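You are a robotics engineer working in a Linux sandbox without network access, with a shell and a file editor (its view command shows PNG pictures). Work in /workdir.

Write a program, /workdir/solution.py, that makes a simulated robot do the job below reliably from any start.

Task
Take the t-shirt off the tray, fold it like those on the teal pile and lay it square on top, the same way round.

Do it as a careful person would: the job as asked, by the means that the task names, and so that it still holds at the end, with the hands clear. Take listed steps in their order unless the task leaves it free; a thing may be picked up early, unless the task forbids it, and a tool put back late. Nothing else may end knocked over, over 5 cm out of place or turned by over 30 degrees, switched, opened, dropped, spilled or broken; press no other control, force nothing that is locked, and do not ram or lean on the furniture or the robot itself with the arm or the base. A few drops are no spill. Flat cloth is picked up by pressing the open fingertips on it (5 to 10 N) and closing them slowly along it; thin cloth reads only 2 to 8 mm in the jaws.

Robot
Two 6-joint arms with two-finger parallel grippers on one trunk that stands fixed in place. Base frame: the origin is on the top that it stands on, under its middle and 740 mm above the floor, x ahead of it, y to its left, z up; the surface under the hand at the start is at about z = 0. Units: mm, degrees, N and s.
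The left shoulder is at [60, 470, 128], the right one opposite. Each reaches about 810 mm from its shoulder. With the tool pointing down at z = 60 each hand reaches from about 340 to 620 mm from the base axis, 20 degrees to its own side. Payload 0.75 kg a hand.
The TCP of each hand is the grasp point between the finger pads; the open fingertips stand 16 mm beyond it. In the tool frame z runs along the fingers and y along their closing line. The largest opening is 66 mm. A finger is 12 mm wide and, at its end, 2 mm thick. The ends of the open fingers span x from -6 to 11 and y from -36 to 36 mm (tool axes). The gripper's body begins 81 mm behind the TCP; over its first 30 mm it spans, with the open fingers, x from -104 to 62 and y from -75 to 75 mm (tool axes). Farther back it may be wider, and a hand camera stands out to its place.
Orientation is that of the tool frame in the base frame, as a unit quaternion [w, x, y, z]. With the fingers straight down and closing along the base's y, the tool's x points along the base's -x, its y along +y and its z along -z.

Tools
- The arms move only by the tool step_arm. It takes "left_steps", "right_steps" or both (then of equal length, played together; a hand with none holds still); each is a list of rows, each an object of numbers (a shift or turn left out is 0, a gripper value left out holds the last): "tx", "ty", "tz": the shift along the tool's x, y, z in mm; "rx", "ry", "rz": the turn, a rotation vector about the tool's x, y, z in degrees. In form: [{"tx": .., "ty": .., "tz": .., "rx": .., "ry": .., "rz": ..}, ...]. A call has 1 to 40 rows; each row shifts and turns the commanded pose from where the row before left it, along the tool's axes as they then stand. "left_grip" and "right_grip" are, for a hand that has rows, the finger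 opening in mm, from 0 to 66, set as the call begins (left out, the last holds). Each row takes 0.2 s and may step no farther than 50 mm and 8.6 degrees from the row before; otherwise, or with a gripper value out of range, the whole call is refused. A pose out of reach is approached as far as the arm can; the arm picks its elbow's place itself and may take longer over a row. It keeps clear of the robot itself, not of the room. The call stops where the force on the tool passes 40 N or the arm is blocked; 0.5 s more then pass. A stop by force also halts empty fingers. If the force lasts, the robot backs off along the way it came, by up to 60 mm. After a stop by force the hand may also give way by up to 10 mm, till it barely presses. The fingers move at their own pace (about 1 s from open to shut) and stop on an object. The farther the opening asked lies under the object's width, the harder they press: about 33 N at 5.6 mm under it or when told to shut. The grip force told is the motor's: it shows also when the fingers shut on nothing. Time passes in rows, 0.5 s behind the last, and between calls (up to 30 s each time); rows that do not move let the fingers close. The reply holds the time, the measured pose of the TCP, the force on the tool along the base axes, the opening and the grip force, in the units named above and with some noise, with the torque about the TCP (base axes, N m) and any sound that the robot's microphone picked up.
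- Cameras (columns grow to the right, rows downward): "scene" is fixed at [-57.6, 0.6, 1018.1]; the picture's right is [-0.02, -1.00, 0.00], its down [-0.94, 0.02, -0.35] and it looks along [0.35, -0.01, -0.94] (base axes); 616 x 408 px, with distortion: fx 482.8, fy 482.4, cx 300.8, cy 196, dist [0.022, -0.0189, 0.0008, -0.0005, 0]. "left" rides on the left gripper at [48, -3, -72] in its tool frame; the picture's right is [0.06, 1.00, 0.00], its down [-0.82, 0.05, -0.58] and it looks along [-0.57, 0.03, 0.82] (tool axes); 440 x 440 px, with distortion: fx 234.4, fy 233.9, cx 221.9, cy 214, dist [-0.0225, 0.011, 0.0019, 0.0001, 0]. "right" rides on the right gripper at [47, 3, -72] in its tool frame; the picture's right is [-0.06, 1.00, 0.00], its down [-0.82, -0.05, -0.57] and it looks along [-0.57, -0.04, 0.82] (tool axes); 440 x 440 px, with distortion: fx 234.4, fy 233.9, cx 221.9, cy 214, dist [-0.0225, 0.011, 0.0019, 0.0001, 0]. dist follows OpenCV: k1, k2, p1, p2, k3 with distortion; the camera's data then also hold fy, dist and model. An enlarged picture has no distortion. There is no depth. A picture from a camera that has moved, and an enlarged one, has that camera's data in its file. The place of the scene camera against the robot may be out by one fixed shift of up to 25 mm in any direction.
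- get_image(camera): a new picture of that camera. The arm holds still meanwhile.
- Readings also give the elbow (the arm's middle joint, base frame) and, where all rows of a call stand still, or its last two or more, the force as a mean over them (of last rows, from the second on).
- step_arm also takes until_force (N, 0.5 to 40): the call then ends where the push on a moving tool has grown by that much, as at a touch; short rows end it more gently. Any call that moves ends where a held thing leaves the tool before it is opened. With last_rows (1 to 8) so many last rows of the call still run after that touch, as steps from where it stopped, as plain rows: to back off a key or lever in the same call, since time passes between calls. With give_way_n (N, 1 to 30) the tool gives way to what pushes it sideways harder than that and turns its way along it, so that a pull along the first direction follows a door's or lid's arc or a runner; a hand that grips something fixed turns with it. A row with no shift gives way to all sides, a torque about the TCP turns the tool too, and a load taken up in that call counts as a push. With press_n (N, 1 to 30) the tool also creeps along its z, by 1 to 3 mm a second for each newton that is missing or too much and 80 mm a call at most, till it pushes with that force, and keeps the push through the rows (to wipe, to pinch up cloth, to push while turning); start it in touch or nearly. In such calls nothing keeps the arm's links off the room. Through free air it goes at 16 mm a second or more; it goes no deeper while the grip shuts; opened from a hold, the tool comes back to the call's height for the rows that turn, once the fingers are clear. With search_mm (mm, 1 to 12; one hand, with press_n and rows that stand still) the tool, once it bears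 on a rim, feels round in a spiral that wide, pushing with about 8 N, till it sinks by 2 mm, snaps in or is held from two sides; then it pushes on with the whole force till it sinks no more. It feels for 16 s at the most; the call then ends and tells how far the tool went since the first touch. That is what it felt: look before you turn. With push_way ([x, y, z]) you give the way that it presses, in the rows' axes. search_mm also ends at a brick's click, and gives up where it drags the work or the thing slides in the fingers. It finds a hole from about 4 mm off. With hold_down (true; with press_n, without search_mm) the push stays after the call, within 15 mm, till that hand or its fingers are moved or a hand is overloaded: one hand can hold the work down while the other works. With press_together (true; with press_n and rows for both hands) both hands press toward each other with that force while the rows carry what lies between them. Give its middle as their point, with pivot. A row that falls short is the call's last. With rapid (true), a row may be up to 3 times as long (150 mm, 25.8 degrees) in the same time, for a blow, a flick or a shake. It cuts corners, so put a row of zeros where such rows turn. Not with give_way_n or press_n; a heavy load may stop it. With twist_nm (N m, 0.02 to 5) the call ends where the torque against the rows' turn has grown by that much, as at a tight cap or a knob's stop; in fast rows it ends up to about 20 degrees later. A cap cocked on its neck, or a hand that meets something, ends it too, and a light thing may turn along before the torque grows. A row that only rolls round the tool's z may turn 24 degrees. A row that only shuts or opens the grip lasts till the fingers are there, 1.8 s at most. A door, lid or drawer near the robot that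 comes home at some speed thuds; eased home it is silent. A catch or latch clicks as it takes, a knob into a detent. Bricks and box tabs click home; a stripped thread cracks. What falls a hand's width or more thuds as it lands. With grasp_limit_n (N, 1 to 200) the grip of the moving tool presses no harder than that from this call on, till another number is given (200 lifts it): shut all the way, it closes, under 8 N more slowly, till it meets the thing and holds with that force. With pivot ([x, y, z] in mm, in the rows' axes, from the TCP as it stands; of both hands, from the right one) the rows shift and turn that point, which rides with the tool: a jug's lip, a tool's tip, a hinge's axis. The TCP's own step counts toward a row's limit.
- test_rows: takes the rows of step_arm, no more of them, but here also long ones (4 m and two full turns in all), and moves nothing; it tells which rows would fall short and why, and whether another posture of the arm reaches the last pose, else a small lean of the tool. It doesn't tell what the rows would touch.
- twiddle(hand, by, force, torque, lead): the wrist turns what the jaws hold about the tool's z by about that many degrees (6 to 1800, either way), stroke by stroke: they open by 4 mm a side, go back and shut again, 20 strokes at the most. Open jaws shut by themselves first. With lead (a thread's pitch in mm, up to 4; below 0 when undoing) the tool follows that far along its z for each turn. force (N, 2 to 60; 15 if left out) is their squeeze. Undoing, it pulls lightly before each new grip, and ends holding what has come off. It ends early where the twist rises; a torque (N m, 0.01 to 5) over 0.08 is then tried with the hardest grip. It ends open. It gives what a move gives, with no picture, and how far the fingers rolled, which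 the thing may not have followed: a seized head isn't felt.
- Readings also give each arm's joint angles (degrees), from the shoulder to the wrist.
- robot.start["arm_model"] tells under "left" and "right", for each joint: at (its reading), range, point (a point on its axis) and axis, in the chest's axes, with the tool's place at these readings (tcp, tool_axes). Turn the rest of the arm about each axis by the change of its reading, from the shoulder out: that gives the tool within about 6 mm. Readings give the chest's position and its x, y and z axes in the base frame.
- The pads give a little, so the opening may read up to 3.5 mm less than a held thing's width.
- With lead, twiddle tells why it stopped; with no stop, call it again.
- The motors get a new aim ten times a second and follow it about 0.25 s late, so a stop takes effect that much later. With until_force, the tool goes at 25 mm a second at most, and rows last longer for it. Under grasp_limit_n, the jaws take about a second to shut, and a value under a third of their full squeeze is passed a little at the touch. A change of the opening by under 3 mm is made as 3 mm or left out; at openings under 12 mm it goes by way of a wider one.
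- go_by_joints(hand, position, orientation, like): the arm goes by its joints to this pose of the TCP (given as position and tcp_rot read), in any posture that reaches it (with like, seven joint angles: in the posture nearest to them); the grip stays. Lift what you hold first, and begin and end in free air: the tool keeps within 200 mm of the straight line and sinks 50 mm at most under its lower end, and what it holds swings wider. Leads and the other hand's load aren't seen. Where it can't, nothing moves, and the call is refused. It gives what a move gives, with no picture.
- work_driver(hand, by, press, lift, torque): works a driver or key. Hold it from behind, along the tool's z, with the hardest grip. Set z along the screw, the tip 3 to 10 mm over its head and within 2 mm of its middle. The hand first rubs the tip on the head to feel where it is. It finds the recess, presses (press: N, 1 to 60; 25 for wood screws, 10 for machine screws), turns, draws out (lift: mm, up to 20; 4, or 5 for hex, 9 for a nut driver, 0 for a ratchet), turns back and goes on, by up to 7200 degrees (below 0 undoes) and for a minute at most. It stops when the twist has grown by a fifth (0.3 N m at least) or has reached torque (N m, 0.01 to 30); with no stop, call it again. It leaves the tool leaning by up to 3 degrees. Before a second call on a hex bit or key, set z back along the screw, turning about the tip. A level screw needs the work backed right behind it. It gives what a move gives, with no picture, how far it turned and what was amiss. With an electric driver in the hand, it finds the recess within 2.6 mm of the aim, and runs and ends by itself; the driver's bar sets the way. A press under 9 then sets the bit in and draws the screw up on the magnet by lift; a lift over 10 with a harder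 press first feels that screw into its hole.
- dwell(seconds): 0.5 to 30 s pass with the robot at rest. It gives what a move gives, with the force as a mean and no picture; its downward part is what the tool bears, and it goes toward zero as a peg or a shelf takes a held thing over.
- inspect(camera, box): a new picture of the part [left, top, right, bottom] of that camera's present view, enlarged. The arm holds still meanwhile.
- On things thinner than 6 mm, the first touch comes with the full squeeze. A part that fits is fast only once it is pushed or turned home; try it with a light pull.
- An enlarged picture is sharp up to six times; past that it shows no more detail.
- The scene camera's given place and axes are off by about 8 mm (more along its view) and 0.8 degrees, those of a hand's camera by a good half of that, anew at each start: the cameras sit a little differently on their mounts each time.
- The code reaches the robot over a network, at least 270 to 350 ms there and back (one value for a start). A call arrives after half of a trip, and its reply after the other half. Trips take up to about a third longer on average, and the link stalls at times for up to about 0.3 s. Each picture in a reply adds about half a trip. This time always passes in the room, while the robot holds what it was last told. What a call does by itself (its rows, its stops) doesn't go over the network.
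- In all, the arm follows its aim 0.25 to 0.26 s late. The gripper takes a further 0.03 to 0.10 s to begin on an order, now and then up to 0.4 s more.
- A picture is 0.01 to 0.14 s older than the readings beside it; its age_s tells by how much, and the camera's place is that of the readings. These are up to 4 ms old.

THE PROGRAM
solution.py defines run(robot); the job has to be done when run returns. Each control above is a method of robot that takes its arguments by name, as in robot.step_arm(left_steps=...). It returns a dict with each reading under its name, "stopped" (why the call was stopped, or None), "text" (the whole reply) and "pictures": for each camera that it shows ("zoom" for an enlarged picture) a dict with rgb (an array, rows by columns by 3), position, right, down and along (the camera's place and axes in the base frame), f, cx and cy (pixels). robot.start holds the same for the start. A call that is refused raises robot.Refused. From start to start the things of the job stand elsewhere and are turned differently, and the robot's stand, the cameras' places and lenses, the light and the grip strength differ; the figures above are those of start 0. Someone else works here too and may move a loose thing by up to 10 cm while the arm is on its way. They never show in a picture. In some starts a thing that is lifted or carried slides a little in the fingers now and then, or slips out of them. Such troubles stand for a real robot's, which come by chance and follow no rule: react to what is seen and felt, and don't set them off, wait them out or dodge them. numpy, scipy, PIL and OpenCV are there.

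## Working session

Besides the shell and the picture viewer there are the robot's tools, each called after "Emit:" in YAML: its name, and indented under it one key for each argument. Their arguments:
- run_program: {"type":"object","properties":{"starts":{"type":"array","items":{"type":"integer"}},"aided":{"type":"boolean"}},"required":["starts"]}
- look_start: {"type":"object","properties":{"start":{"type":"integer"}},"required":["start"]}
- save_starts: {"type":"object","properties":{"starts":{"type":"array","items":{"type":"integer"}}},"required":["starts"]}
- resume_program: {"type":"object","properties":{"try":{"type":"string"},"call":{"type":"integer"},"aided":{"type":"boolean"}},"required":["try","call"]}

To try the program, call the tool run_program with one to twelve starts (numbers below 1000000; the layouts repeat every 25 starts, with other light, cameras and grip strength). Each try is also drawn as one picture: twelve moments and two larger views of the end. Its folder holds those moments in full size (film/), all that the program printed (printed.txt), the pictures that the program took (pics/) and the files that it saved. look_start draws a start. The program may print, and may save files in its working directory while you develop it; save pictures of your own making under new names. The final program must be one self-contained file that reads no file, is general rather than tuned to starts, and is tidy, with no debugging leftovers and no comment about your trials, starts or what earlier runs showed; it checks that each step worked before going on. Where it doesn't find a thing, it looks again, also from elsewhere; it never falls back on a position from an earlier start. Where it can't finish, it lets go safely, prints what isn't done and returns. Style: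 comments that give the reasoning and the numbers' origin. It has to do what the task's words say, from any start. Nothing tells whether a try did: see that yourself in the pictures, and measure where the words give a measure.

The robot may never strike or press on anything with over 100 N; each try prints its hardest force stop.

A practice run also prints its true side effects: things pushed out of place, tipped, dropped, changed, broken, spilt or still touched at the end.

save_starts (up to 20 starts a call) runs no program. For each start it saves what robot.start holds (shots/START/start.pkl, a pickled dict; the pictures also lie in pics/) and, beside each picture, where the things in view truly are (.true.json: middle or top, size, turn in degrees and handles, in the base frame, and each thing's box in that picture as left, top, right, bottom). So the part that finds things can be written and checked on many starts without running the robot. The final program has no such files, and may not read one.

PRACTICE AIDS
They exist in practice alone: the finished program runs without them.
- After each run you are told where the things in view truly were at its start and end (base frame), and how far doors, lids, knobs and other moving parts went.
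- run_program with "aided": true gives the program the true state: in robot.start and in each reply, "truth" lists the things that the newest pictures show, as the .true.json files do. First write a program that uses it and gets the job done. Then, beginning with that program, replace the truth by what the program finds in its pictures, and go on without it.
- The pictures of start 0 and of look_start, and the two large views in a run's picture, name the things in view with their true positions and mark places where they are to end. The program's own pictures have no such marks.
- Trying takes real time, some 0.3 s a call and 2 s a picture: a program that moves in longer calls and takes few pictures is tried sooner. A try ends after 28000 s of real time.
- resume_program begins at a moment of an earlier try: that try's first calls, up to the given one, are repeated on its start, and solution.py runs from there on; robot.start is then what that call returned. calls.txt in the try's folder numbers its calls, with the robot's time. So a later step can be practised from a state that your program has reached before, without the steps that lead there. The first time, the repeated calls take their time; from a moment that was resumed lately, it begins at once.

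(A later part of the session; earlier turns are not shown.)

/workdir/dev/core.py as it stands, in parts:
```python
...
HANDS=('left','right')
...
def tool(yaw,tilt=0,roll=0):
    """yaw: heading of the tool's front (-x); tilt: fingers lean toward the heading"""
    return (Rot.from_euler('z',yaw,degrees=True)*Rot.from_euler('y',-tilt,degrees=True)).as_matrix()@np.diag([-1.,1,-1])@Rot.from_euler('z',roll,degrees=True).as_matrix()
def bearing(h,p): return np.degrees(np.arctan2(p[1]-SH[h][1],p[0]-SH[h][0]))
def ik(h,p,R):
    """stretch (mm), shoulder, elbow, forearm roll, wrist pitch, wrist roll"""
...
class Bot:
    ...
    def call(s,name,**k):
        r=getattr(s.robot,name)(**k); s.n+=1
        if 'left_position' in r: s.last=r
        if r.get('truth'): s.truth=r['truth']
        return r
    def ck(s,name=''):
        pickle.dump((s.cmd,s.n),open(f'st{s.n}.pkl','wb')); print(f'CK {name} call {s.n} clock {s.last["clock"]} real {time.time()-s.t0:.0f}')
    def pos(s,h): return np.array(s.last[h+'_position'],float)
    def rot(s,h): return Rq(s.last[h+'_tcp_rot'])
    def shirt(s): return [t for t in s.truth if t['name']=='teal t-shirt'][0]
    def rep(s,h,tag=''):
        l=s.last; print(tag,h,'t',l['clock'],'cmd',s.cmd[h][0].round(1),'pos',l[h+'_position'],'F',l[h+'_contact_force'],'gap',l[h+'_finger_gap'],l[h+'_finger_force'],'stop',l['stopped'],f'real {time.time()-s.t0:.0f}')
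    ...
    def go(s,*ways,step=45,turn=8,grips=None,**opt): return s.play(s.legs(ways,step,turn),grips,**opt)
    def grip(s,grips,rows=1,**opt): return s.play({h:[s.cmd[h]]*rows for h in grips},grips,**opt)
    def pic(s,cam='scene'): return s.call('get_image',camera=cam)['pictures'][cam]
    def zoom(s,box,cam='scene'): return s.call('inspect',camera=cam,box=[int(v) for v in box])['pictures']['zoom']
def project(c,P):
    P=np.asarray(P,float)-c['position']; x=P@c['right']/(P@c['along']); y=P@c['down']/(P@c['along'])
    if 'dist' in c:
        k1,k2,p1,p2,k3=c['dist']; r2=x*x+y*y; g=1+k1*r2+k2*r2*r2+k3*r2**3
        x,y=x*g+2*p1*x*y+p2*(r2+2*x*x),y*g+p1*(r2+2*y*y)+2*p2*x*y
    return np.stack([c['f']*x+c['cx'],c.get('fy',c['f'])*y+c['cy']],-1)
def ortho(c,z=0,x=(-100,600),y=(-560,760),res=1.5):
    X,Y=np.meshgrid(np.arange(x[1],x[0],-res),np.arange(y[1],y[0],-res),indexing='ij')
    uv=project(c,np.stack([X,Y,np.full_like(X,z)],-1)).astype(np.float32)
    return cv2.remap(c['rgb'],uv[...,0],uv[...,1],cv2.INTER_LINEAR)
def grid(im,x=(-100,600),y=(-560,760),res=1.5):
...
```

View /workdir/v.png

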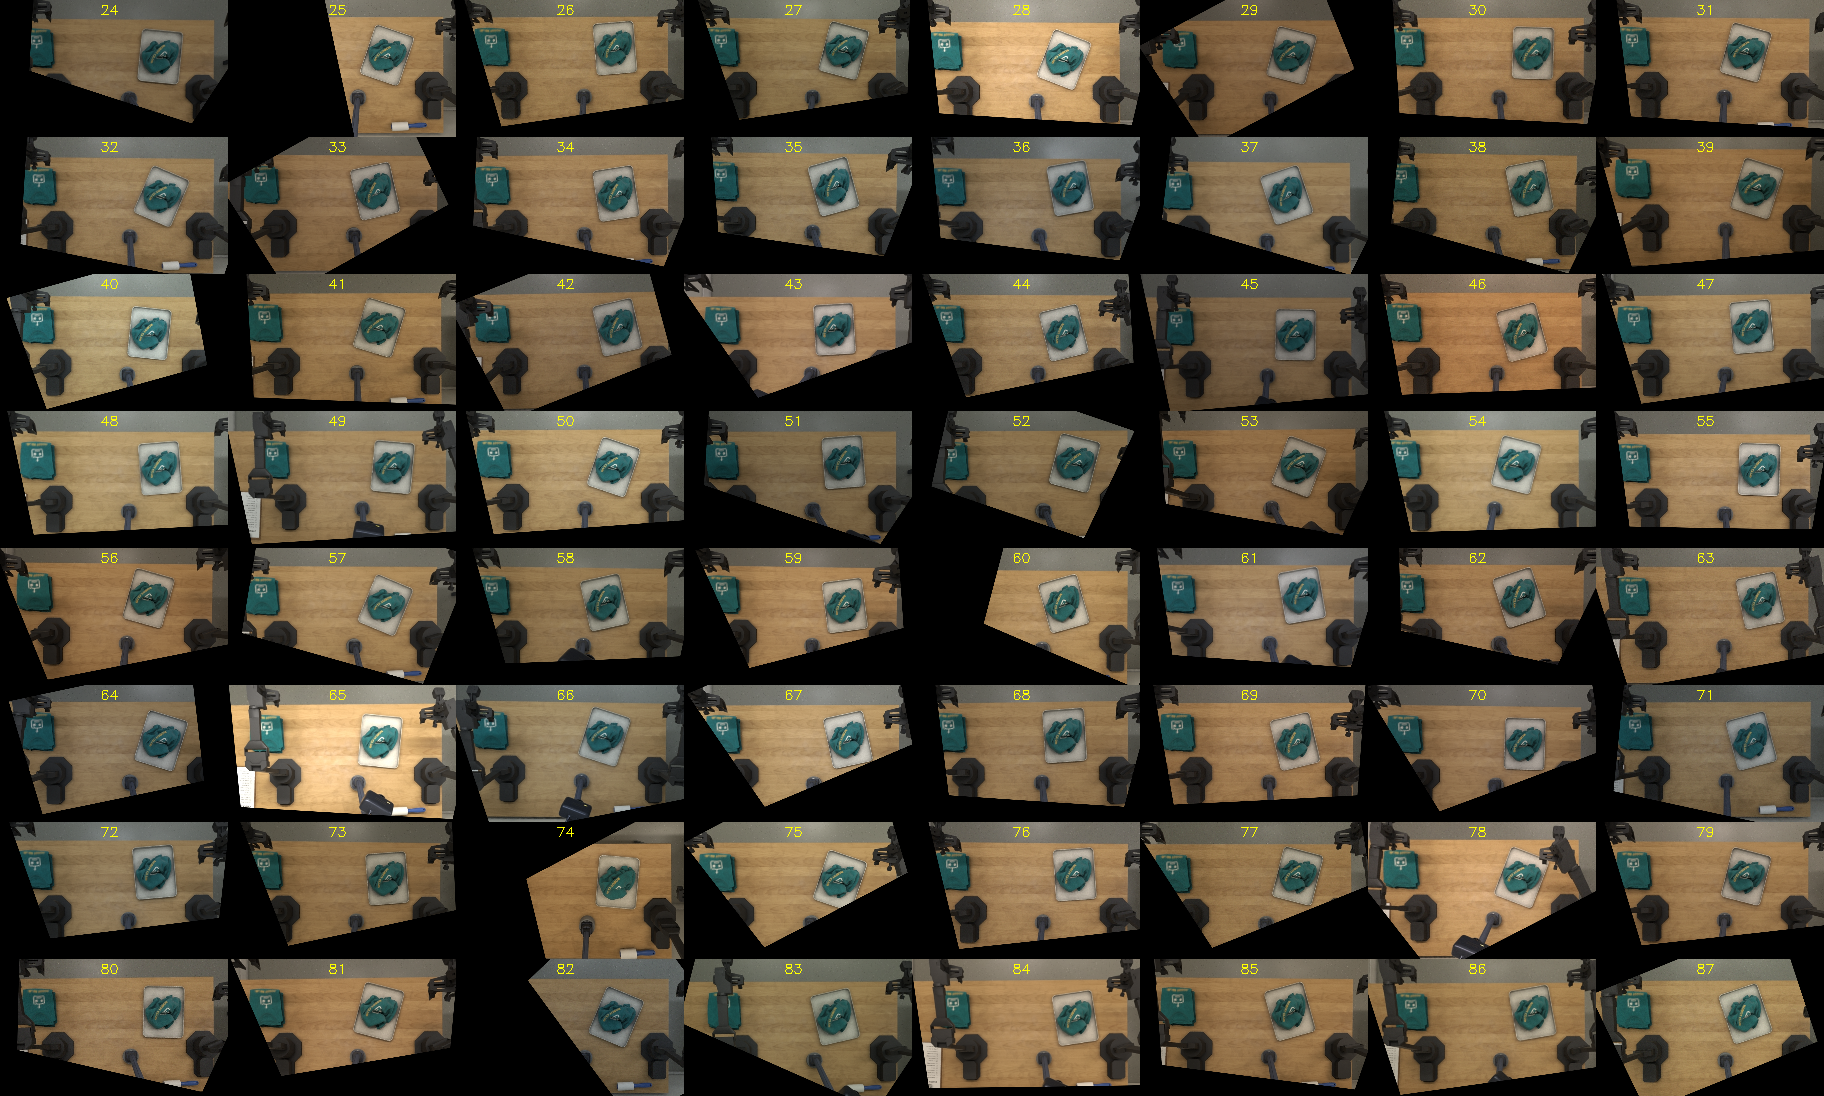

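```bash
cd /workdir; python3 - <<'E'
import sys; sys.path.insert(0,'/workdir/dev')
from core import *
import json
def load(f):
    c={k:(np.array(v) if isinstance(v,list) else v) for k,v in json.load(open(f+'.json')).items()}; c['rgb']=cv2.imread(f+'.png')[:,:,::-1]; return c
k=dict(x=(100,450),y=(-380,20),res=0.5)
c=load('runs/004_start0/pics/001_zoom')
a=grid(ortho(c,z=85,**k),**k); b=grid(ortho(load('runs/005_start0/pics/002_right'),z=85,**k),**k)
cv2.imwrite('v.png',np.hstack([a,b])[:,:,::-1])
E
```

```text
(no output)
```

View /workdir/v.png

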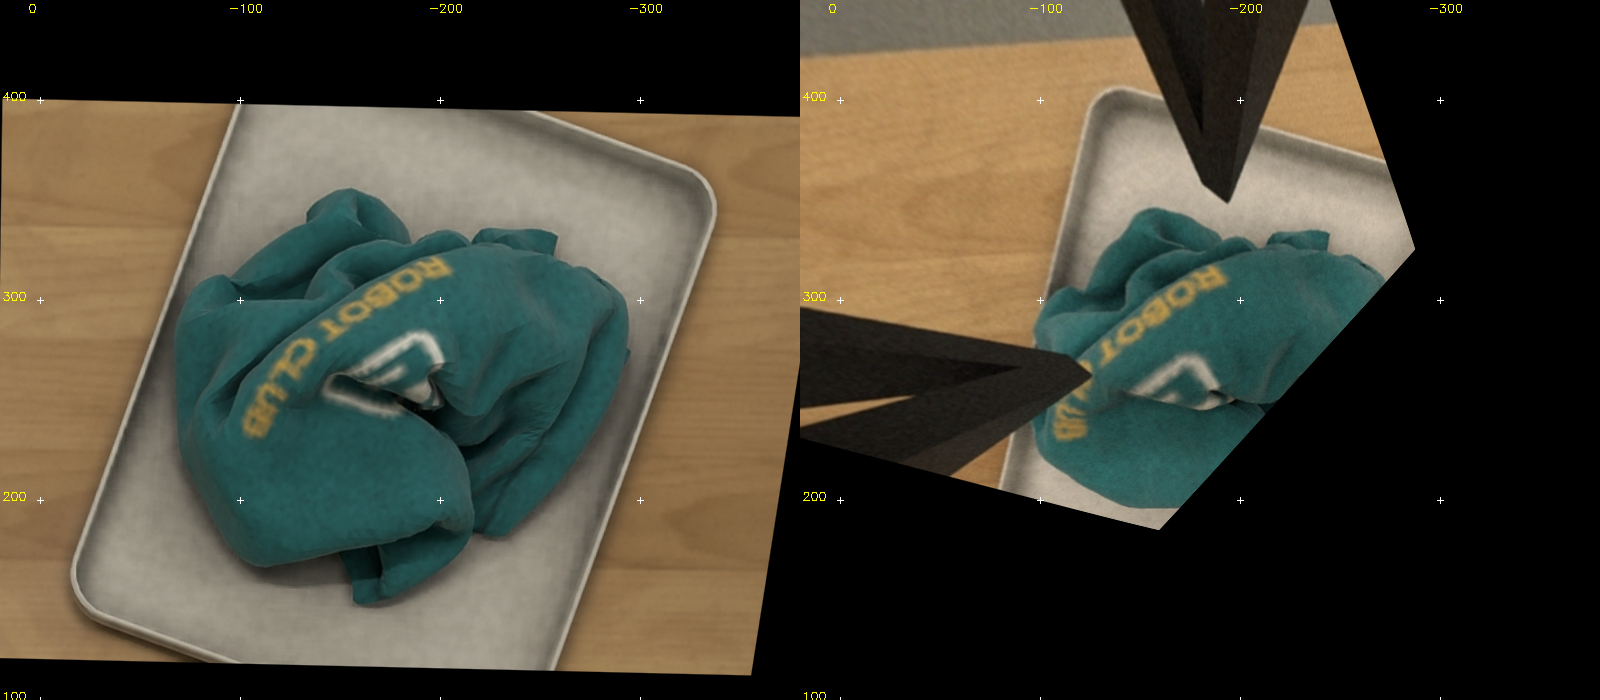

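```bash
cd /workdir; cat >> dev/core.py <<'E'
def start_no(): return int(os.getcwd().split('start')[-1].split('_')[0])
def heap(b):
    t=[t for t in b.truth if t['name']=='laundry tray'][0]
    Q=Rot.from_euler('z',t['yaw']-71,degrees=True).as_matrix(); c=np.array([*t['centre'][:2],0])
    return (lambda p: c+Q@(np.array(p,float)-[268,-184,0])), t['yaw']-71
def look(b,x=(0,560),y=(-330,480)):
    c=b.robot.start['pictures'].get('scene') or pickle.load(open(f'/workdir/shots/{start_no()}/start.pkl','rb'))['pictures']['scene']
    uv=project(c,[[a,d,0] for a in x for d in y]); lo=np.maximum(uv.min(0),0); hi=np.minimum(uv.max(0),[616,408])
    return b.zoom([*lo,*hi])
PARK={'left':([330,560,260],tool(0,0)),'right':([300,-480,260],tool(0,0))}
E
cat > solution.py <<'E'
import sys; sys.path.insert(0,'/workdir/dev')
from core import *
def run(robot):
    b=Bot(robot); s=start_no(); T,a=heap(b); U=np.array([0,0,1.])
    if s in (13,18):
        pr,pl=T([310,-250,30]),T([190,-110,30]); Rr,Rl=tool(75,25),tool(-80,25)
        b.go({'right':(pr+U*110,Rr),'left':(pl+U*110,Rl)})
        b.go({'right':(pr,Rr),'left':(pl,Rl)},step=25); b.rep('left'); b.rep('right')
        b.grip({'left':0,'right':0}); b.rep('left'); b.rep('right')
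        b.go({'right':(pr+U*350,Rr),'left':(pl+U*350,Rl)}); b.rep('left'); b.rep('right')
        Rr,Rl=tool(80,55),tool(-80,40)
        x0,x1=(200,480) if s==13 else (440,150)
        W=lambda x,z,w=120,y=150:{'right':([x,y-w,z],Rr),'left':([x,y+w,z],Rl)}
        b.go(W(x0,380)); b.rep('left'); b.rep('right'); look(b); print(b.shirt()); b.ck()
        Rr,Rl=tool(75,40),tool(-75,30)
        b.go(W(x0,290),W(x1,40)); b.grip({'left':40,'right':40}); b.go(W(x1,150),PARK); look(b); print(b.shirt()); b.ck()
    else:
        h='left'; p=np.array([300,200,30.]); R=tool(bearing(h,p),0 if s==16 else 30)
        b.go({h:(p,R)})
        for z in (20,15,10,5,0,-5,-10,30):
            b.go({h:([300,200,z],R)},{'rows':2}); b.rep(h)
        b.go({h:PARK[h]})
        h='right'; p=T([342,-258,5]) if s==16 else T([170,-168,5]); R=tool(a+(0 if s==16 else 10))
        b.go({h:(p+U*110,R)},grips={h:45}); b.pic(h)
        b.go({h:(p,R)},step=25); b.rep(h); b.pic(h)
        b.grip({h:0}); b.rep(h); b.pic(h)
        q=np.array([330,-200,650.])
        b.go({h:(p+U*250,R)},{h:(q,tool(bearing(h,q),75)),'left':([330,420,200],tool(-90,70))}); b.rep(h); look(b); b.pic('left'); print(b.shirt()); b.ck()
        q=np.array([330,100,600.]); b.go({h:(q,tool(bearing(h,q),90)),'left':PARK['left']}); b.rep(h); print(b.shirt())
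        q=np.array([330,130,400.]); b.go({h:(q,tool(bearing(h,q),70))},{h:([330,-330,60],tool(40,20))}); b.grip({h:40}); b.go({h:PARK[h]}); look(b); print(b.shirt()); b.ck()
E
```

```text
(no output)
```

Emit:
run_program:
  starts: [13,18,16,22]
  aided: true

```text
start 13: the program ran to its end; ended at 28 s after 10 calls; force stops 0; side effects: none; picture: runs/009_start13/film.png
truly, at the start (base frame, mm): teal t-shirt middle [297.0, -231.0, 32.0], its own corners (two of the hem, then the upper outer ends) [[406.0, -260.0, 6.0], [286.0, -172.0, 5.0], [291.0, -190.0, 24.0], [348.0, -304.0, 5.0]], the middle of its top edge [226.0, -225.0, 9.0], 21% lying open; folded teal t-shirt middle [321.0, 583.0, 31.0], turned 91.0 degrees; folded teal t-shirt middle [313.0, 578.0, 10.0], turned 89.0 degrees; laundry tray middle [295.0, -232.0, 11.0], turned 102.0 degrees
truly, at the end (base frame, mm): teal t-shirt middle [352.0, 227.0, 24.0], its own corners (two of the hem, then the upper outer ends) [[323.0, 166.0, 5.0], [272.0, 292.0, 28.0], [313.0, 239.0, 41.0], [268.0, 96.0, 1.0]], the middle of its top edge [294.0, 276.0, 40.0], 21% lying open; folded teal t-shirt middle [321.0, 583.0, 31.0], turned 91.0 degrees; folded teal t-shirt middle [313.0, 578.0, 10.0], turned 89.0 degrees; laundry tray middle [295.0, -232.0, 11.0], turned 102.0 degrees
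 left t 5.9 cmd [ 190.  -208.7   30. ] pos [205.7, -155.8, 26.1] F [3.6, -16.3, 5.2] gap 66.1 0.2 stop None real 9
 right t 5.9 cmd [ 365.  -266.9   30. ] pos [362.3, -275.8, 46.5] F [1.3, 0.4, 5.3] gap 66.1 0.0 stop None real 9
 left t 11.7 cmd [ 190.  -208.7   30. ] pos [205.0, -156.1, 27.4] F [1.3, -4.8, 2.4] gap 4.2 32.8 stop None real 71
 right t 11.7 cmd [ 365.  -266.9   30. ] pos [360.8, -276.0, 44.2] F [-1.6, 0.1, 1.5] gap 6.8 9.4 stop None real 71
 left t 13.3 cmd [ 190.  -208.7  380. ] pos [205.9, -160.2, 145.8] F [-1.8, 6.3, -0.6] gap 4.2 33.4 stop None real 85
 right t 13.3 cmd [ 365.  -266.9  380. ] pos [362.0, -275.5, 161.2] F [-1.1, 0.1, -5.3] gap 6.5 8.2 stop None real 85
STOP stopped in row 11 (right hand): the held thing left the tool; the commanded pose is now the measured one
 left t 17.4 cmd [171.4 318.8 165.2] pos [171.4, 318.8, 165.2] F [-0.4, -2.8, -0.3] gap 4.2 32.9 stop stopped in row 11 (right hand): the held thing left the tool; the commanded pose is now the measured one real 117
 right t 17.4 cmd [219.8  30.8 165.4] pos [219.8, 30.8, 165.4] F [-0.1, 0.4, 2.4] gap 0.0 25.7 stop stopped in row 11 (right hand): the held thing left the tool; the commanded pose is now the measured one real 117
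{'name': 'teal t-shirt', 'centre': [194.0, 212.0, 49.0], 'corners': [[301.0, 79.0, 2.0], [191.0, 323.0, 128.0], [91.0, 285.0, 13.0], [207.0, 29.0, 3.0]], 'top_z': 172.0, 'own_corners': [[303.0, 85.0, 11.0], [168.0, 199.0, 2.0], [143.0, 247.0, 3.0], [256.0, 18.0, 3.0]], 'lies_open': 0.24, 'neck': [151.0, 177.0, 13.0]}
CK  call 6 clock 17.4 real 120
{'name': 'teal t-shirt', 'centre': [352.0, 227.0, 24.0], 'corners': [[494.0, 241.0, 14.0], [393.0, 314.0, 8.0], [221.0, 149.0, 2.0], [268.0, 95.0, 9.0]], 'top_z': 71.0, 'own_corners': [[323.0, 166.0, 5.0], [272.0, 292.0, 28.0], [313.0, 239.0, 41.0], [268.0, 96.0, 1.0]], 'lies_open': 0.21, 'neck': [294.0, 276.0, 40.0]}
CK  call 10 clock 27.7 real 178

start 18: the program ran to its end; ended at 27 s after 10 calls; force stops 1, the hardest at 48 N; side effects: none; picture: runs/009_start18/film.png
truly, at the start (base frame, mm): teal t-shirt middle [297.0, -144.0, 32.0], its own corners (two of the hem, then the upper outer ends) [[401.0, -189.0, 6.0], [295.0, -84.0, 5.0], [297.0, -103.0, 24.0], [337.0, -224.0, 5.0]], the middle of its top edge [228.0, -128.0, 9.0], 21% lying open; folded teal t-shirt middle [321.0, 583.0, 31.0], turned 91.0 degrees; folded teal t-shirt middle [313.0, 578.0, 10.0], turned 89.0 degrees; laundry tray middle [295.0, -145.0, 11.0], turned 93.0 degrees
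truly, at the end (base frame, mm): teal t-shirt middle [296.0, 151.0, 16.0], its own corners (two of the hem, then the upper outer ends) [[369.0, 48.0, 6.0], [423.0, 242.0, 1.0], [317.0, 199.0, 12.0], [331.0, 3.0, 36.0]], the middle of its top edge [332.0, 190.0, 2.0], 34% lying open; folded teal t-shirt middle [321.0, 583.0, 31.0], turned 91.0 degrees; folded teal t-shirt middle [313.0, 578.0, 10.0], turned 89.0 degrees; laundry tray middle [295.0, -145.0, 11.0], turned 93.0 degrees
 left t 5.4 cmd [ 195.  -105.6   30. ] pos [197.3, -104.7, 30.9] F [0.3, -3.3, 4.9] gap 66.0 0.2 stop None real 10
 right t 5.4 cmd [ 358.7 -190.5   30. ] pos [362.2, -188.6, 37.1] F [0.5, 0.5, 6.5] gap 66.0 0.0 stop None real 10
 left t 11.4 cmd [ 195.  -105.6   30. ] pos [199.0, -104.3, 28.7] F [0.3, -1.2, 5.9] gap 6.4 14.4 stop None real 73
 right t 11.4 cmd [ 358.7 -190.5   30. ] pos [361.4, -189.1, 33.5] F [0.8, 0.1, 4.9] gap 7.6 3.7 stop None real 73
 left t 13.8 cmd [ 195.  -105.6  380. ] pos [196.6, -103.1, 274.6] F [-0.3, 7.5, -3.3] gap 5.0 33.0 stop None real 95
 right t 13.8 cmd [ 358.7 -190.5  380. ] pos [361.1, -189.8, 283.9] F [-2.1, -0.7, -4.8] gap 4.2 32.1 stop None real 95
 left t 17.0 cmd [440. 270. 380.] pos [433.9, 259.5, 281.5] F [-7.2, -6.6, -4.3] gap 5.0 33.2 stop None real 127
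 right t 17.0 cmd [440.  30. 380.] pos [432.7, 33.0, 288.8] F [-7.3, -2.2, -4.4] gap 4.2 32.3 stop None real 127
{'name': 'teal t-shirt', 'centre': [434.0, 147.0, 193.0], 'corners': [[488.0, 23.0, 155.0], [440.0, 278.0, 240.0], [381.0, 238.0, 177.0], [395.0, 14.0, 156.0]], 'top_z': 302.0, 'own_corners': [[436.0, 65.0, 41.0], [424.0, 243.0, 2.0], [439.0, 194.0, 181.0], [475.0, 20.0, 146.0]], 'lies_open': 0.12, 'neck': [396.0, 182.0, 144.0]}
CK  call 6 clock 17.0 real 133
STOP stopped in row 10 (left hand): the force on the tool passed its limit at 48 N (the readings are from after the stop); the commanded pose is now the measured one
{'name': 'teal t-shirt', 'centre': [296.0, 151.0, 16.0], 'corners': [[424.0, 61.0, 10.0], [445.0, 254.0, 7.0], [228.0, 283.0, 12.0], [229.0, 2.0, 13.0]], 'top_z': 51.0, 'own_corners': [[369.0, 48.0, 6.0], [423.0, 242.0, 1.0], [317.0, 199.0, 12.0], [331.0, 3.0, 36.0]], 'lies_open': 0.34, 'neck': [332.0, 190.0, 2.0]}
CK  call 10 clock 26.7 real 193

start 16: the program ran to its end; ended at 43 s after 24 calls; force stops 2, the hardest at 51 N; side effects: none; picture: runs/009_start16/film.png
truly, at the start (base frame, mm): teal t-shirt middle [292.0, -144.0, 32.0], its own corners (two of the hem, then the upper outer ends) [[373.0, -222.0, 6.0], [311.0, -87.0, 5.0], [306.0, -106.0, 24.0], [301.0, -233.0, 5.0]], the middle of its top edge [233.0, -105.0, 9.0], 21% lying open; folded teal t-shirt middle [321.0, 583.0, 31.0], turned 91.0 degrees; folded teal t-shirt middle [313.0, 578.0, 10.0], turned 89.0 degrees; laundry tray middle [289.0, -144.0, 11.0], turned 73.0 degrees
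truly, at the end (base frame, mm): teal t-shirt middle [269.0, -251.0, 21.0], its own corners (two of the hem, then the upper outer ends) [[270.0, -502.0, 25.0], [319.0, -263.0, 47.0], [314.0, -25.0, 11.0], [369.0, -202.0, 8.0]], the middle of its top edge [320.0, -137.0, 6.0], 35% lying open; folded teal t-shirt middle [321.0, 583.0, 31.0], turned 91.0 degrees; folded teal t-shirt middle [313.0, 578.0, 10.0], turned 89.0 degrees
 in row 2 (left hand): the force on the tool passed its limit at 51 N (the readings are from after the stop); the commanded pose is now the measured one
 left t 10.9 cmd [303.5 198.9  16.4] pos [303.5, 198.9, 16.4] F [1.3, -0.5, 4.8] gap 65.9 0.0 stop stopped in row 2 (left hand): the force on the tool passed its limit at 51 N (the readings are from after the stop); the commanded pose is now the measured one real 9
STOP stopped in row 3 (left hand): the force on the tool passed its limit at 47 N (the readings are from after the stop); the commanded pose is now the measured one
 left t 12.2 cmd [303.5 198.8  16.3] pos [303.5, 198.8, 16.3] F [1.8, 0.4, 5.5] gap 65.7 0.1 stop stopped in row 3 (left hand): the force on the tool passed its limit at 47 N (the readings are from after the stop); the commanded pose is now the measured one real 10
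 left t 13.7 cmd [300. 200.  30.] pos [297.6, 202.8, 21.0] F [-0.1, 0.8, -4.6] gap 66.1 0.0 stop None real 11
 right t 21.3 cmd [ 365.5 -215.4    5. ] pos [371.0, -210.6, 20.6] F [0.7, 0.0, 25.5] gap 45.4 0.4 stop None real 23
 right t 24.1 cmd [ 365.5 -215.4    5. ] pos [372.0, -210.1, 19.9] F [0.1, -1.0, 17.4] gap 4.1 23.1 stop None real 42
 right t 29.6 cmd [ 330. -200.  650.] pos [327.7, -201.5, 652.3] F [-1.7, -1.4, -6.4] gap 4.1 22.9 stop None real 84
{'name': 'teal t-shirt', 'centre': [327.0, -194.0, 346.0], 'corners': [[398.0, -166.0, 296.0], [291.0, -117.0, 146.0], [278.0, -251.0, 191.0], [363.0, -266.0, 241.0]], 'top_z': 662.0, 'own_corners': [[334.0, -190.0, 654.0], [366.0, -204.0, 370.0], [332.0, -171.0, 120.0], [382.0, -172.0, 270.0]], 'lies_open': 0.09, 'neck': [321.0, -248.0, 163.0]}
CK  call 19 clock 29.6 real 91
 right t 33.4 cmd [330. 100. 600.] pos [329.7, -30.0, 618.9] F [-1.7, -3.2, -2.5] gap 4.1 22.6 stop None real 110
{'name': 'teal t-shirt', 'centre': [337.0, -8.0, 313.0], 'corners': [[397.0, 36.0, 267.0], [307.0, 80.0, 108.0], [298.0, -67.0, 167.0], [388.0, -66.0, 205.0]], 'top_z': 628.0, 'own_corners': [[340.0, -21.0, 622.0], [375.0, -12.0, 339.0], [345.0, 25.0, 90.0], [382.0, 29.0, 241.0]], 'lies_open': 0.09, 'neck': [339.0, -54.0, 128.0]}
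{'name': 'teal t-shirt', 'centre': [269.0, -251.0, 21.0], 'corners': [[326.0, -24.0, 20.0], [244.0, -10.0, 14.0], [226.0, -515.0, 17.0], [258.0, -526.0, 2.0]], 'top_z': 70.0, 'own_corners': [[270.0, -502.0, 25.0], [319.0, -263.0, 47.0], [314.0, -25.0, 11.0], [369.0, -202.0, 8.0]], 'lies_open': 0.35, 'neck': [320.0, -137.0, 6.0]}
CK  call 24 clock 42.0 real 162

start 22: the program ran to its end; ended at 45 s after 24 calls; force stops 4, the hardest at 58 N; side effects: none; picture: runs/009_start22/film.png
truly, at the start (base frame, mm): teal t-shirt middle [306.0, -166.0, 32.0], its own corners (two of the hem, then the upper outer ends) [[411.0, -208.0, 6.0], [303.0, -106.0, 5.0], [306.0, -125.0, 24.0], [348.0, -245.0, 5.0]], the middle of its top edge [237.0, -151.0, 9.0], 21% lying open; folded teal t-shirt middle [321.0, 583.0, 31.0], turned 91.0 degrees; folded teal t-shirt middle [313.0, 578.0, 10.0], turned 89.0 degrees; laundry tray middle [304.0, -167.0, 11.0], turned 95.0 degrees
truly, at the end (base frame, mm): teal t-shirt middle [267.0, -302.0, 18.0], its own corners (two of the hem, then the upper outer ends) [[314.0, -54.0, 11.0], [431.0, -155.0, 6.0], [189.0, -354.0, 39.0], [170.0, -228.0, 5.0]], the middle of its top edge [185.0, -492.0, 3.0], 42% lying open; folded teal t-shirt middle [321.0, 583.0, 31.0], turned 91.0 degrees; folded teal t-shirt middle [313.0, 578.0, 10.0], turned 89.0 degrees
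imit at 58 N (the readings are from after the stop); the commanded pose is now the measured one real 8
STOP stopped in row 3 (left hand): the force on the tool passed its limit at 47 N (the readings are from after the stop); the commanded pose is now the measured one
 left t 11.5 cmd [303.5 196.7  16.2] pos [303.5, 196.7, 16.2] F [-1.2, 3.9, 4.4] gap 65.7 0.2 stop stopped in row 3 (left hand): the force on the tool passed its limit at 47 N (the readings are from after the stop); the commanded pose is now the measured one real 10
 left t 12.9 cmd [300. 200.  30.] pos [296.2, 204.5, 21.1] F [0.8, 0.5, -7.7] gap 66.0 0.1 stop None real 11
STOP stopped in row 5 (right hand): the force on the tool passed its limit at 42 N (the readings are from after the stop); the commanded pose is now the measured one
 right t 21.5 cmd [ 214.1 -186.2   23.2] pos [214.1, -186.2, 23.2] F [-0.8, -0.1, 6.4] gap 44.7 0.1 stop stopped in row 5 (right hand): the force on the tool passed its limit at 42 N (the readings are from after the stop); the commanded pose is now the measured one real 30
 right t 27.8 cmd [ 214.1 -186.2   23.2] pos [213.6, -187.0, 24.2] F [0.2, 0.1, 1.5] gap 4.8 6.6 stop None real 86
 right t 33.4 cmd [ 330. -200.  650.] pos [326.0, -201.2, 652.9] F [-2.7, -0.2, -4.7] gap 4.2 4.8 stop None real 129
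{'name': 'teal t-shirt', 'centre': [368.0, -181.0, 408.0], 'corners': [[430.0, -190.0, 447.0], [377.0, -88.0, 346.0], [290.0, -170.0, 333.0], [374.0, -251.0, 199.0]], 'top_z': 650.0, 'own_corners': [[352.0, -205.0, 150.0], [415.0, -215.0, 203.0], [398.0, -112.0, 492.0], [377.0, -88.0, 346.0]], 'lies_open': 0.09, 'neck': [342.0, -175.0, 615.0]}
CK  call 19 clock 33.4 real 135
 right t 36.8 cmd [330. 100. 600.] pos [328.6, -43.8, 627.6] F [-0.7, -1.2, 0.5] gap 4.2 4.8 stop None real 149
{'name': 'teal t-shirt', 'centre': [367.0, -8.0, 385.0], 'corners': [[427.0, -27.0, 425.0], [362.0, 90.0, 329.0], [290.0, 1.0, 309.0], [379.0, -65.0, 269.0]], 'top_z': 628.0, 'own_corners': [[358.0, -20.0, 126.0], [418.0, -26.0, 179.0], [395.0, 59.0, 473.0], [362.0, 90.0, 329.0]], 'lies_open': 0.08, 'neck': [340.0, -15.0, 592.0]}
{'name': 'teal t-shirt', 'centre': [267.0, -302.0, 18.0], 'corners': [[439.0, -153.0, 14.0], [308.0, -48.0, 6.0], [173.0, -450.0, 16.0], [209.0, -547.0, 8.0]], 'top_z': 45.0, 'own_corners': [[314.0, -54.0, 11.0], [431.0, -155.0, 6.0], [189.0, -354.0, 39.0], [170.0, -228.0, 5.0]], 'lies_open': 0.42, 'neck': [185.0, -492.0, 3.0]}
CK  call 24 clock 44.8 real 187
```

```bash
cd /workdir; grep -h "left t" runs/009_start16/printed.txt runs/009_start22/printed.txt | cut -c1-110; cat runs/009_start18/calls.txt
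cat > dev/sheet.py <<'E'
import sys,glob,cv2,numpy as np,os
pat=sys.argv[2] if len(sys.argv)>2 else '*'
H=int(sys.argv[3]) if len(sys.argv)>3 else 400
fs=[]
for r in sys.argv[1].split(','):
  for run in sorted(glob.glob(f'/workdir/runs/{r}*' if '_' not in r else f'/workdir/runs/{r}')):
    fs+=sorted(set(f for p in pat.split(',') for f in glob.glob(f'{run}/{p}.png' if '/' in p else f'{run}/pics/{p}.png')))
fs=[f for f in fs if not os.path.basename(f).startswith('000_')]
rows=[];cur=[];w=0
for f in fs:
    im=cv2.imread(f); im=cv2.resize(im,(int(im.shape[1]*H/im.shape[0]),H),interpolation=cv2.INTER_AREA)
    im=cv2.convertScaleAbs(im,alpha=min(1.6,135/np.percentile(im,70)))
    cv2.putText(im,f.split('start')[1].split('/')[0]+':'+os.path.basename(f)[:-4],(4,16),0,.55,(0,255,255),2)
    if w+im.shape[1]>1850: rows.append(cur);cur=[];w=0
    cur.append(im);w+=im.shape[1]
rows.append(cur); rows=[np.hstack(r) for r in rows]; W=max(r.shape[1] for r in rows)
cv2.imwrite('/workdir/v.png',np.vstack([np.pad(r,((0,0),(0,W-r.shape[1]),(0,0))) for r in rows]))
E
python3 dev/sheet.py 009 '*' 300
```

```text
 left t 3.8 cmd [300. 200.  20.] pos [302.0, 201.9, 22.6] F [-1.7, 2.8, 2.9] gap 66.1 0.2 stop None real 3
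 left t 5.3 cmd [300. 200.  15.] pos [302.6, 200.5, 18.8] F [-0.4, 0.8, 2.9] gap 66.1 0.1 stop None real 4
 left t 6.7 cmd [300. 200.  10.] pos [303.2, 199.5, 16.2] F [-1.3, 1.7, 13.8] gap 65.9 0.1 stop None real 5
 left t 8.2 cmd [300. 200.   5.] pos [303.3, 199.2, 16.2] F [-2.9, 4.2, 24.8] gap 65.9 0.2 stop None real 6
 left t 9.7 cmd [300. 200.   0.] pos [303.5, 199.0, 16.3] F [-6.3, 8.4, 38.3] gap 65.9 0.0 stop None real 8
 left t 10.9 cmd [303.5 198.9  16.4] pos [303.5, 198.9, 16.4] F [1.3, -0.5, 4.8] gap 65.9 0.0 stop stopped in 
 left t 12.2 cmd [303.5 198.8  16.3] pos [303.5, 198.8, 16.3] F [1.8, 0.4, 5.5] gap 65.7 0.1 stop stopped in r
 left t 13.7 cmd [300. 200.  30.] pos [297.6, 202.8, 21.0] F [-0.1, 0.8, -4.6] gap 66.1 0.0 stop None real 11
 left t 3.7 cmd [300. 200.  20.] pos [302.5, 199.0, 23.3] F [0.8, 0.6, 4.2] gap 66.0 0.0 stop None real 3
 left t 5.1 cmd [300. 200.  15.] pos [302.6, 198.6, 19.4] F [0.9, -0.2, 4.8] gap 66.0 0.1 stop None real 4
 left t 6.5 cmd [300. 200.  10.] pos [303.1, 198.9, 16.5] F [-5.5, 5.3, 17.0] gap 66.0 0.1 stop None real 5
 left t 7.8 cmd [303.3 198.7  16.6] pos [303.3, 198.7, 16.6] F [-4.1, 5.4, 8.3] gap 66.0 0.1 stop stopped in r
 left t 9.2 cmd [300. 200.   0.] pos [302.9, 197.5, 16.1] F [-11.8, 17.1, 31.5] gap 65.4 0.0 stop None real 7
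 left t 10.2 cmd [302.9 197.3  16.2] pos [302.9, 197.3, 16.2] F [-7.6, 15.6, 26.7] gap 65.1 0.1 stop stopped i
 left t 11.5 cmd [303.5 196.7  16.2] pos [303.5, 196.7, 16.2] F [-1.2, 3.9, 4.4] gap 65.7 0.2 stop stopped in 
 left t 12.9 cmd [300. 200.  30.] pos [296.2, 204.5, 21.1] F [0.8, 0.5, -7.7] gap 66.0 0.1 stop None real 11
1 3.6 s step_arm
2 5.4 s step_arm
3 11.4 s step_arm
4 13.8 s step_arm
5 17.0 s step_arm
6 17.5 s inspect
7 20.6 s step_arm
8 22.3 s step_arm
9 26.7 s step_arm
10 27.0 s inspect
```

View /workdir/v.png

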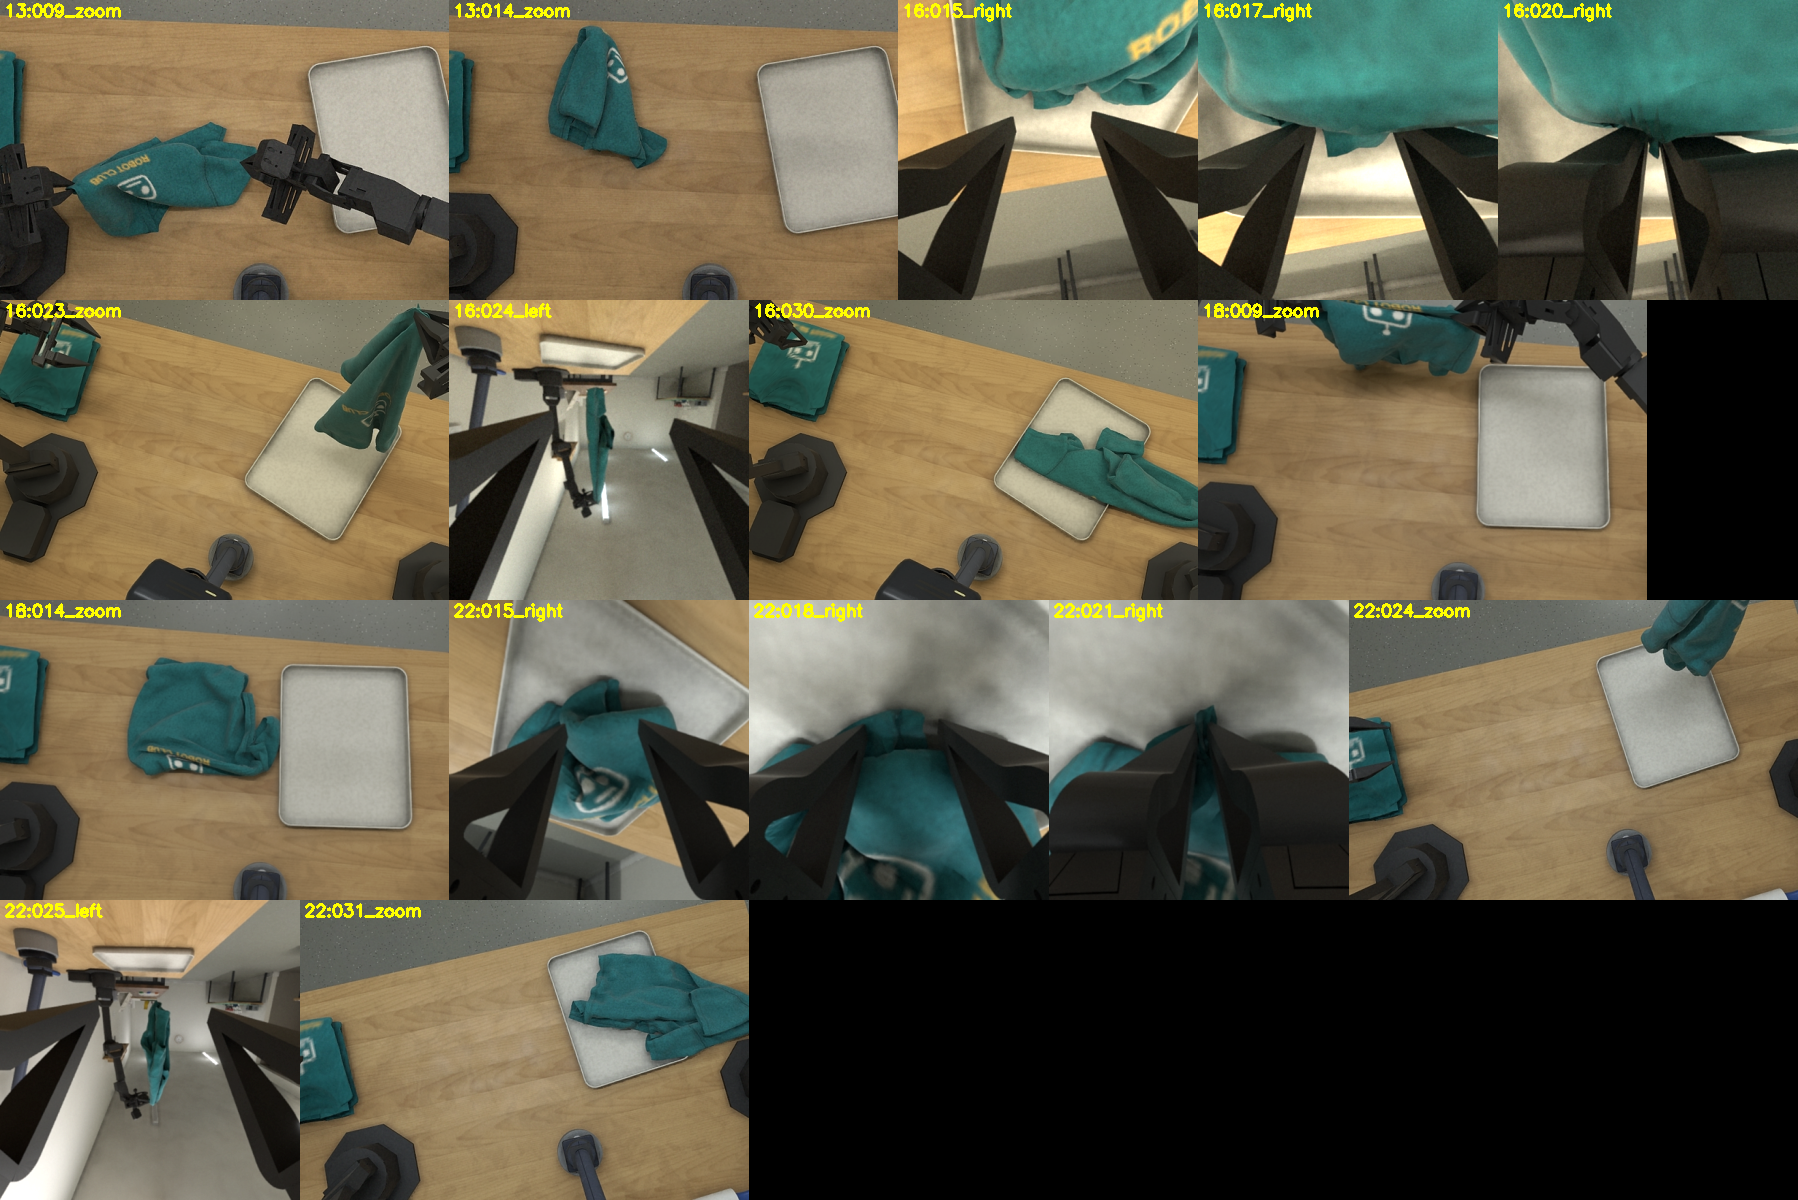

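```bash
cd /workdir; python3 - <<'E'
import re
s=open('dev/core.py').read()
s=s.replace("""        if r.get('truth'): s.truth=r['truth']
""","""        if r.get('truth'): s.truth=r['truth']
        if name=='step_arm':
            x=[l for l in r['text'].split('\\n') if not l.startswith(('left_','right_','chest','clock')) and 'joints allow' not in l]
            if x: print('  NOTE',s.n,x, [k for k in r if not k.startswith(('left_','right_','chest','clock'))])
""")
s+='''
def best_tilt(h,p,yaw=None,lo=0):
    yaw=bearing(h,p) if yaw is None else yaw
    for t in range(lo,110,2):
        k=ik(h,p,tool(yaw,t))
        if k['d']<592 and k['j6']<120: return t
    return None
def auto(h,p,yaw=None,lo=0):
    yaw=bearing(h,p) if yaw is None else yaw
    t=best_tilt(h,p,yaw,lo)
    if t is None: print('UNREACHABLE',h,p,yaw); t=60
    return (np.array(p,float),tool(yaw,t))
def load(f):
    import json
    c={k:(np.array(v) if isinstance(v,list) else v) for k,v in json.load(open(f+'.json')).items()}; c['rgb']=cv2.imread(f+'.png')[:,:,::-1].copy(); return c
'''
open('dev/core.py','w').write(s)
E
python3 - <<'E'
import sys; sys.path.insert(0,'/workdir/dev')
from core import *
print(ik('left',[195,-105.6,380],tool(-80,25)),ik('right',[358,-190,380],tool(75,25)))
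print(ik('left',[190,-208,30],tool(-80,25)))
for z in (14,100,200,300,400,500,550,600):
    print(z,[[best_tilt('right',[x,y,z]) for y in (-400,-300,-200,-100,0,100,200,250)] for x in (120,300,500)])
E
cat > solution.py <<'E'
import sys; sys.path.insert(0,'/workdir/dev')
from core import *
def run(robot):
    b=Bot(robot); c=robot.start['pictures']['scene']; out=[]
    b.zoom([0,0,616,408])
    def shot(hs):
        for h in hs:
            tip=b.pos(h)+16*b.rot(h)[:,2]; u=project(c,tip)
            if not(40<u[0]<576 and 40<u[1]<368): continue
            z=b.zoom([u[0]-52,u[1]-35,u[0]+52,u[1]+35]); out.append((h,b.pos(h),b.rot(h),z,b.pic(h)))
    P=lambda h,x,y,z,t,yaw=None:(np.array([x,y,z],float),tool(bearing(h,[x,y]) if yaw is None else yaw,t))
    for l,r in [((430,330,40,40),(440,-400,40,40)),((430,330,40,20,-90),(440,-400,150,70)),((420,330,150,80,-60),(440,-400,40,25,90)),((120,260,30,40),(120,-60,60,40)),
                ((300,330,30,25,-90),(200,60,30,40)),((450,380,30,30,-90),(420,90,30,40)),((420,60,30,40),(150,-330,150,60,90)),((150,60,30,40),(150,-330,150,30,90))]:
        up={h:(b.cmd[h][0]*[1,1,0]+[0,0,170],None) for h in HANDS}
        L,R=P('left',*l),P('right',*r)
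        b.go(up,{'left':(L[0]*[1,1,0]+[0,0,170],L[1]),'right':(R[0]*[1,1,0]+[0,0,170],R[1])},{'left':L,'right':R},{'rows':2},grips={'left':0,'right':0})
        b.rep('left'); b.rep('right'); shot(HANDS)
    pickle.dump(out,open('cal.pkl','wb'))
E
```

```text
{'d': np.float64(666.7922652478488), 'j1': np.float64(-76.26726266544384), 'j2': np.float64(37.1451034910384), 'j5': np.float64(-1.6299073466067113), 'j6': np.float64(104.69125646584759), 'j7': np.float64(2.970397714608118), 'elbow': array([114.35974279, 247.55980443, 330.98122513])} {'d': np.float64(550.7314477781921), 'j1': np.float64(35.69198528332907), 'j2': np.float64(2.4205348456593576), 'j5': np.float64(15.643560359539967), 'j6': np.float64(96.85553980283026), 'j7': np.float64(-34.661577940548426), 'elbow': array([ 118.94614913, -427.65539683,  425.26803744])}
{'d': np.float64(611.532328770162), 'j1': np.float64(-79.02665288078715), 'j2': np.float64(69.84410124281852), 'j5': np.float64(-0.43300790794182986), 'j6': np.float64(71.79702915554205), 'j7': np.float64(1.0174343721567427), 'elbow': array([117.55342403, 173.17618565, 175.1086682 ])}
14 [[0, 0, 0, 0, 0, 0, 26, 42], [0, 0, 0, 0, 0, 10, 38, 58], [0, 0, 0, 0, 18, 42, None, None]]
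100 [[0, 0, 0, 0, 0, 2, 30, 46], [0, 0, 0, 0, 0, 16, 42, 60], [0, 0, 0, 4, 22, 46, None, None]]
200 [[0, 0, 0, 0, 0, 14, 40, 54], [0, 0, 0, 0, 2, 26, 52, 70], [0, 0, 0, 14, 32, 54, None, None]]
300 [[0, 0, 0, 0, 4, 30, 54, 68], [0, 0, 0, 0, 18, 40, 64, 86], [0, 4, 16, 30, 46, 68, None, None]]
400 [[16, 8, 4, 10, 28, 48, 72, 90], [4, 4, 8, 20, 38, 58, 84, None], [22, 28, 36, 48, 64, 88, None, None]]
500 [[None, 28, 26, 38, 52, 68, 96, None], [26, 26, 36, 46, 60, 78, None, None], [48, 52, 58, 70, 86, None, None, None]]
550 [[None, 40, 42, 52, 64, 80, None, None], [40, 44, 50, 60, 72, 92, None, None], [60, 64, 70, 82, 100, None, None, None]]
600 [[None, 54, 58, 66, 76, 94, None, None], [56, 58, 64, 72, 86, None, None, None], [72, 76, 84, 96, None, None, None, None]]
```

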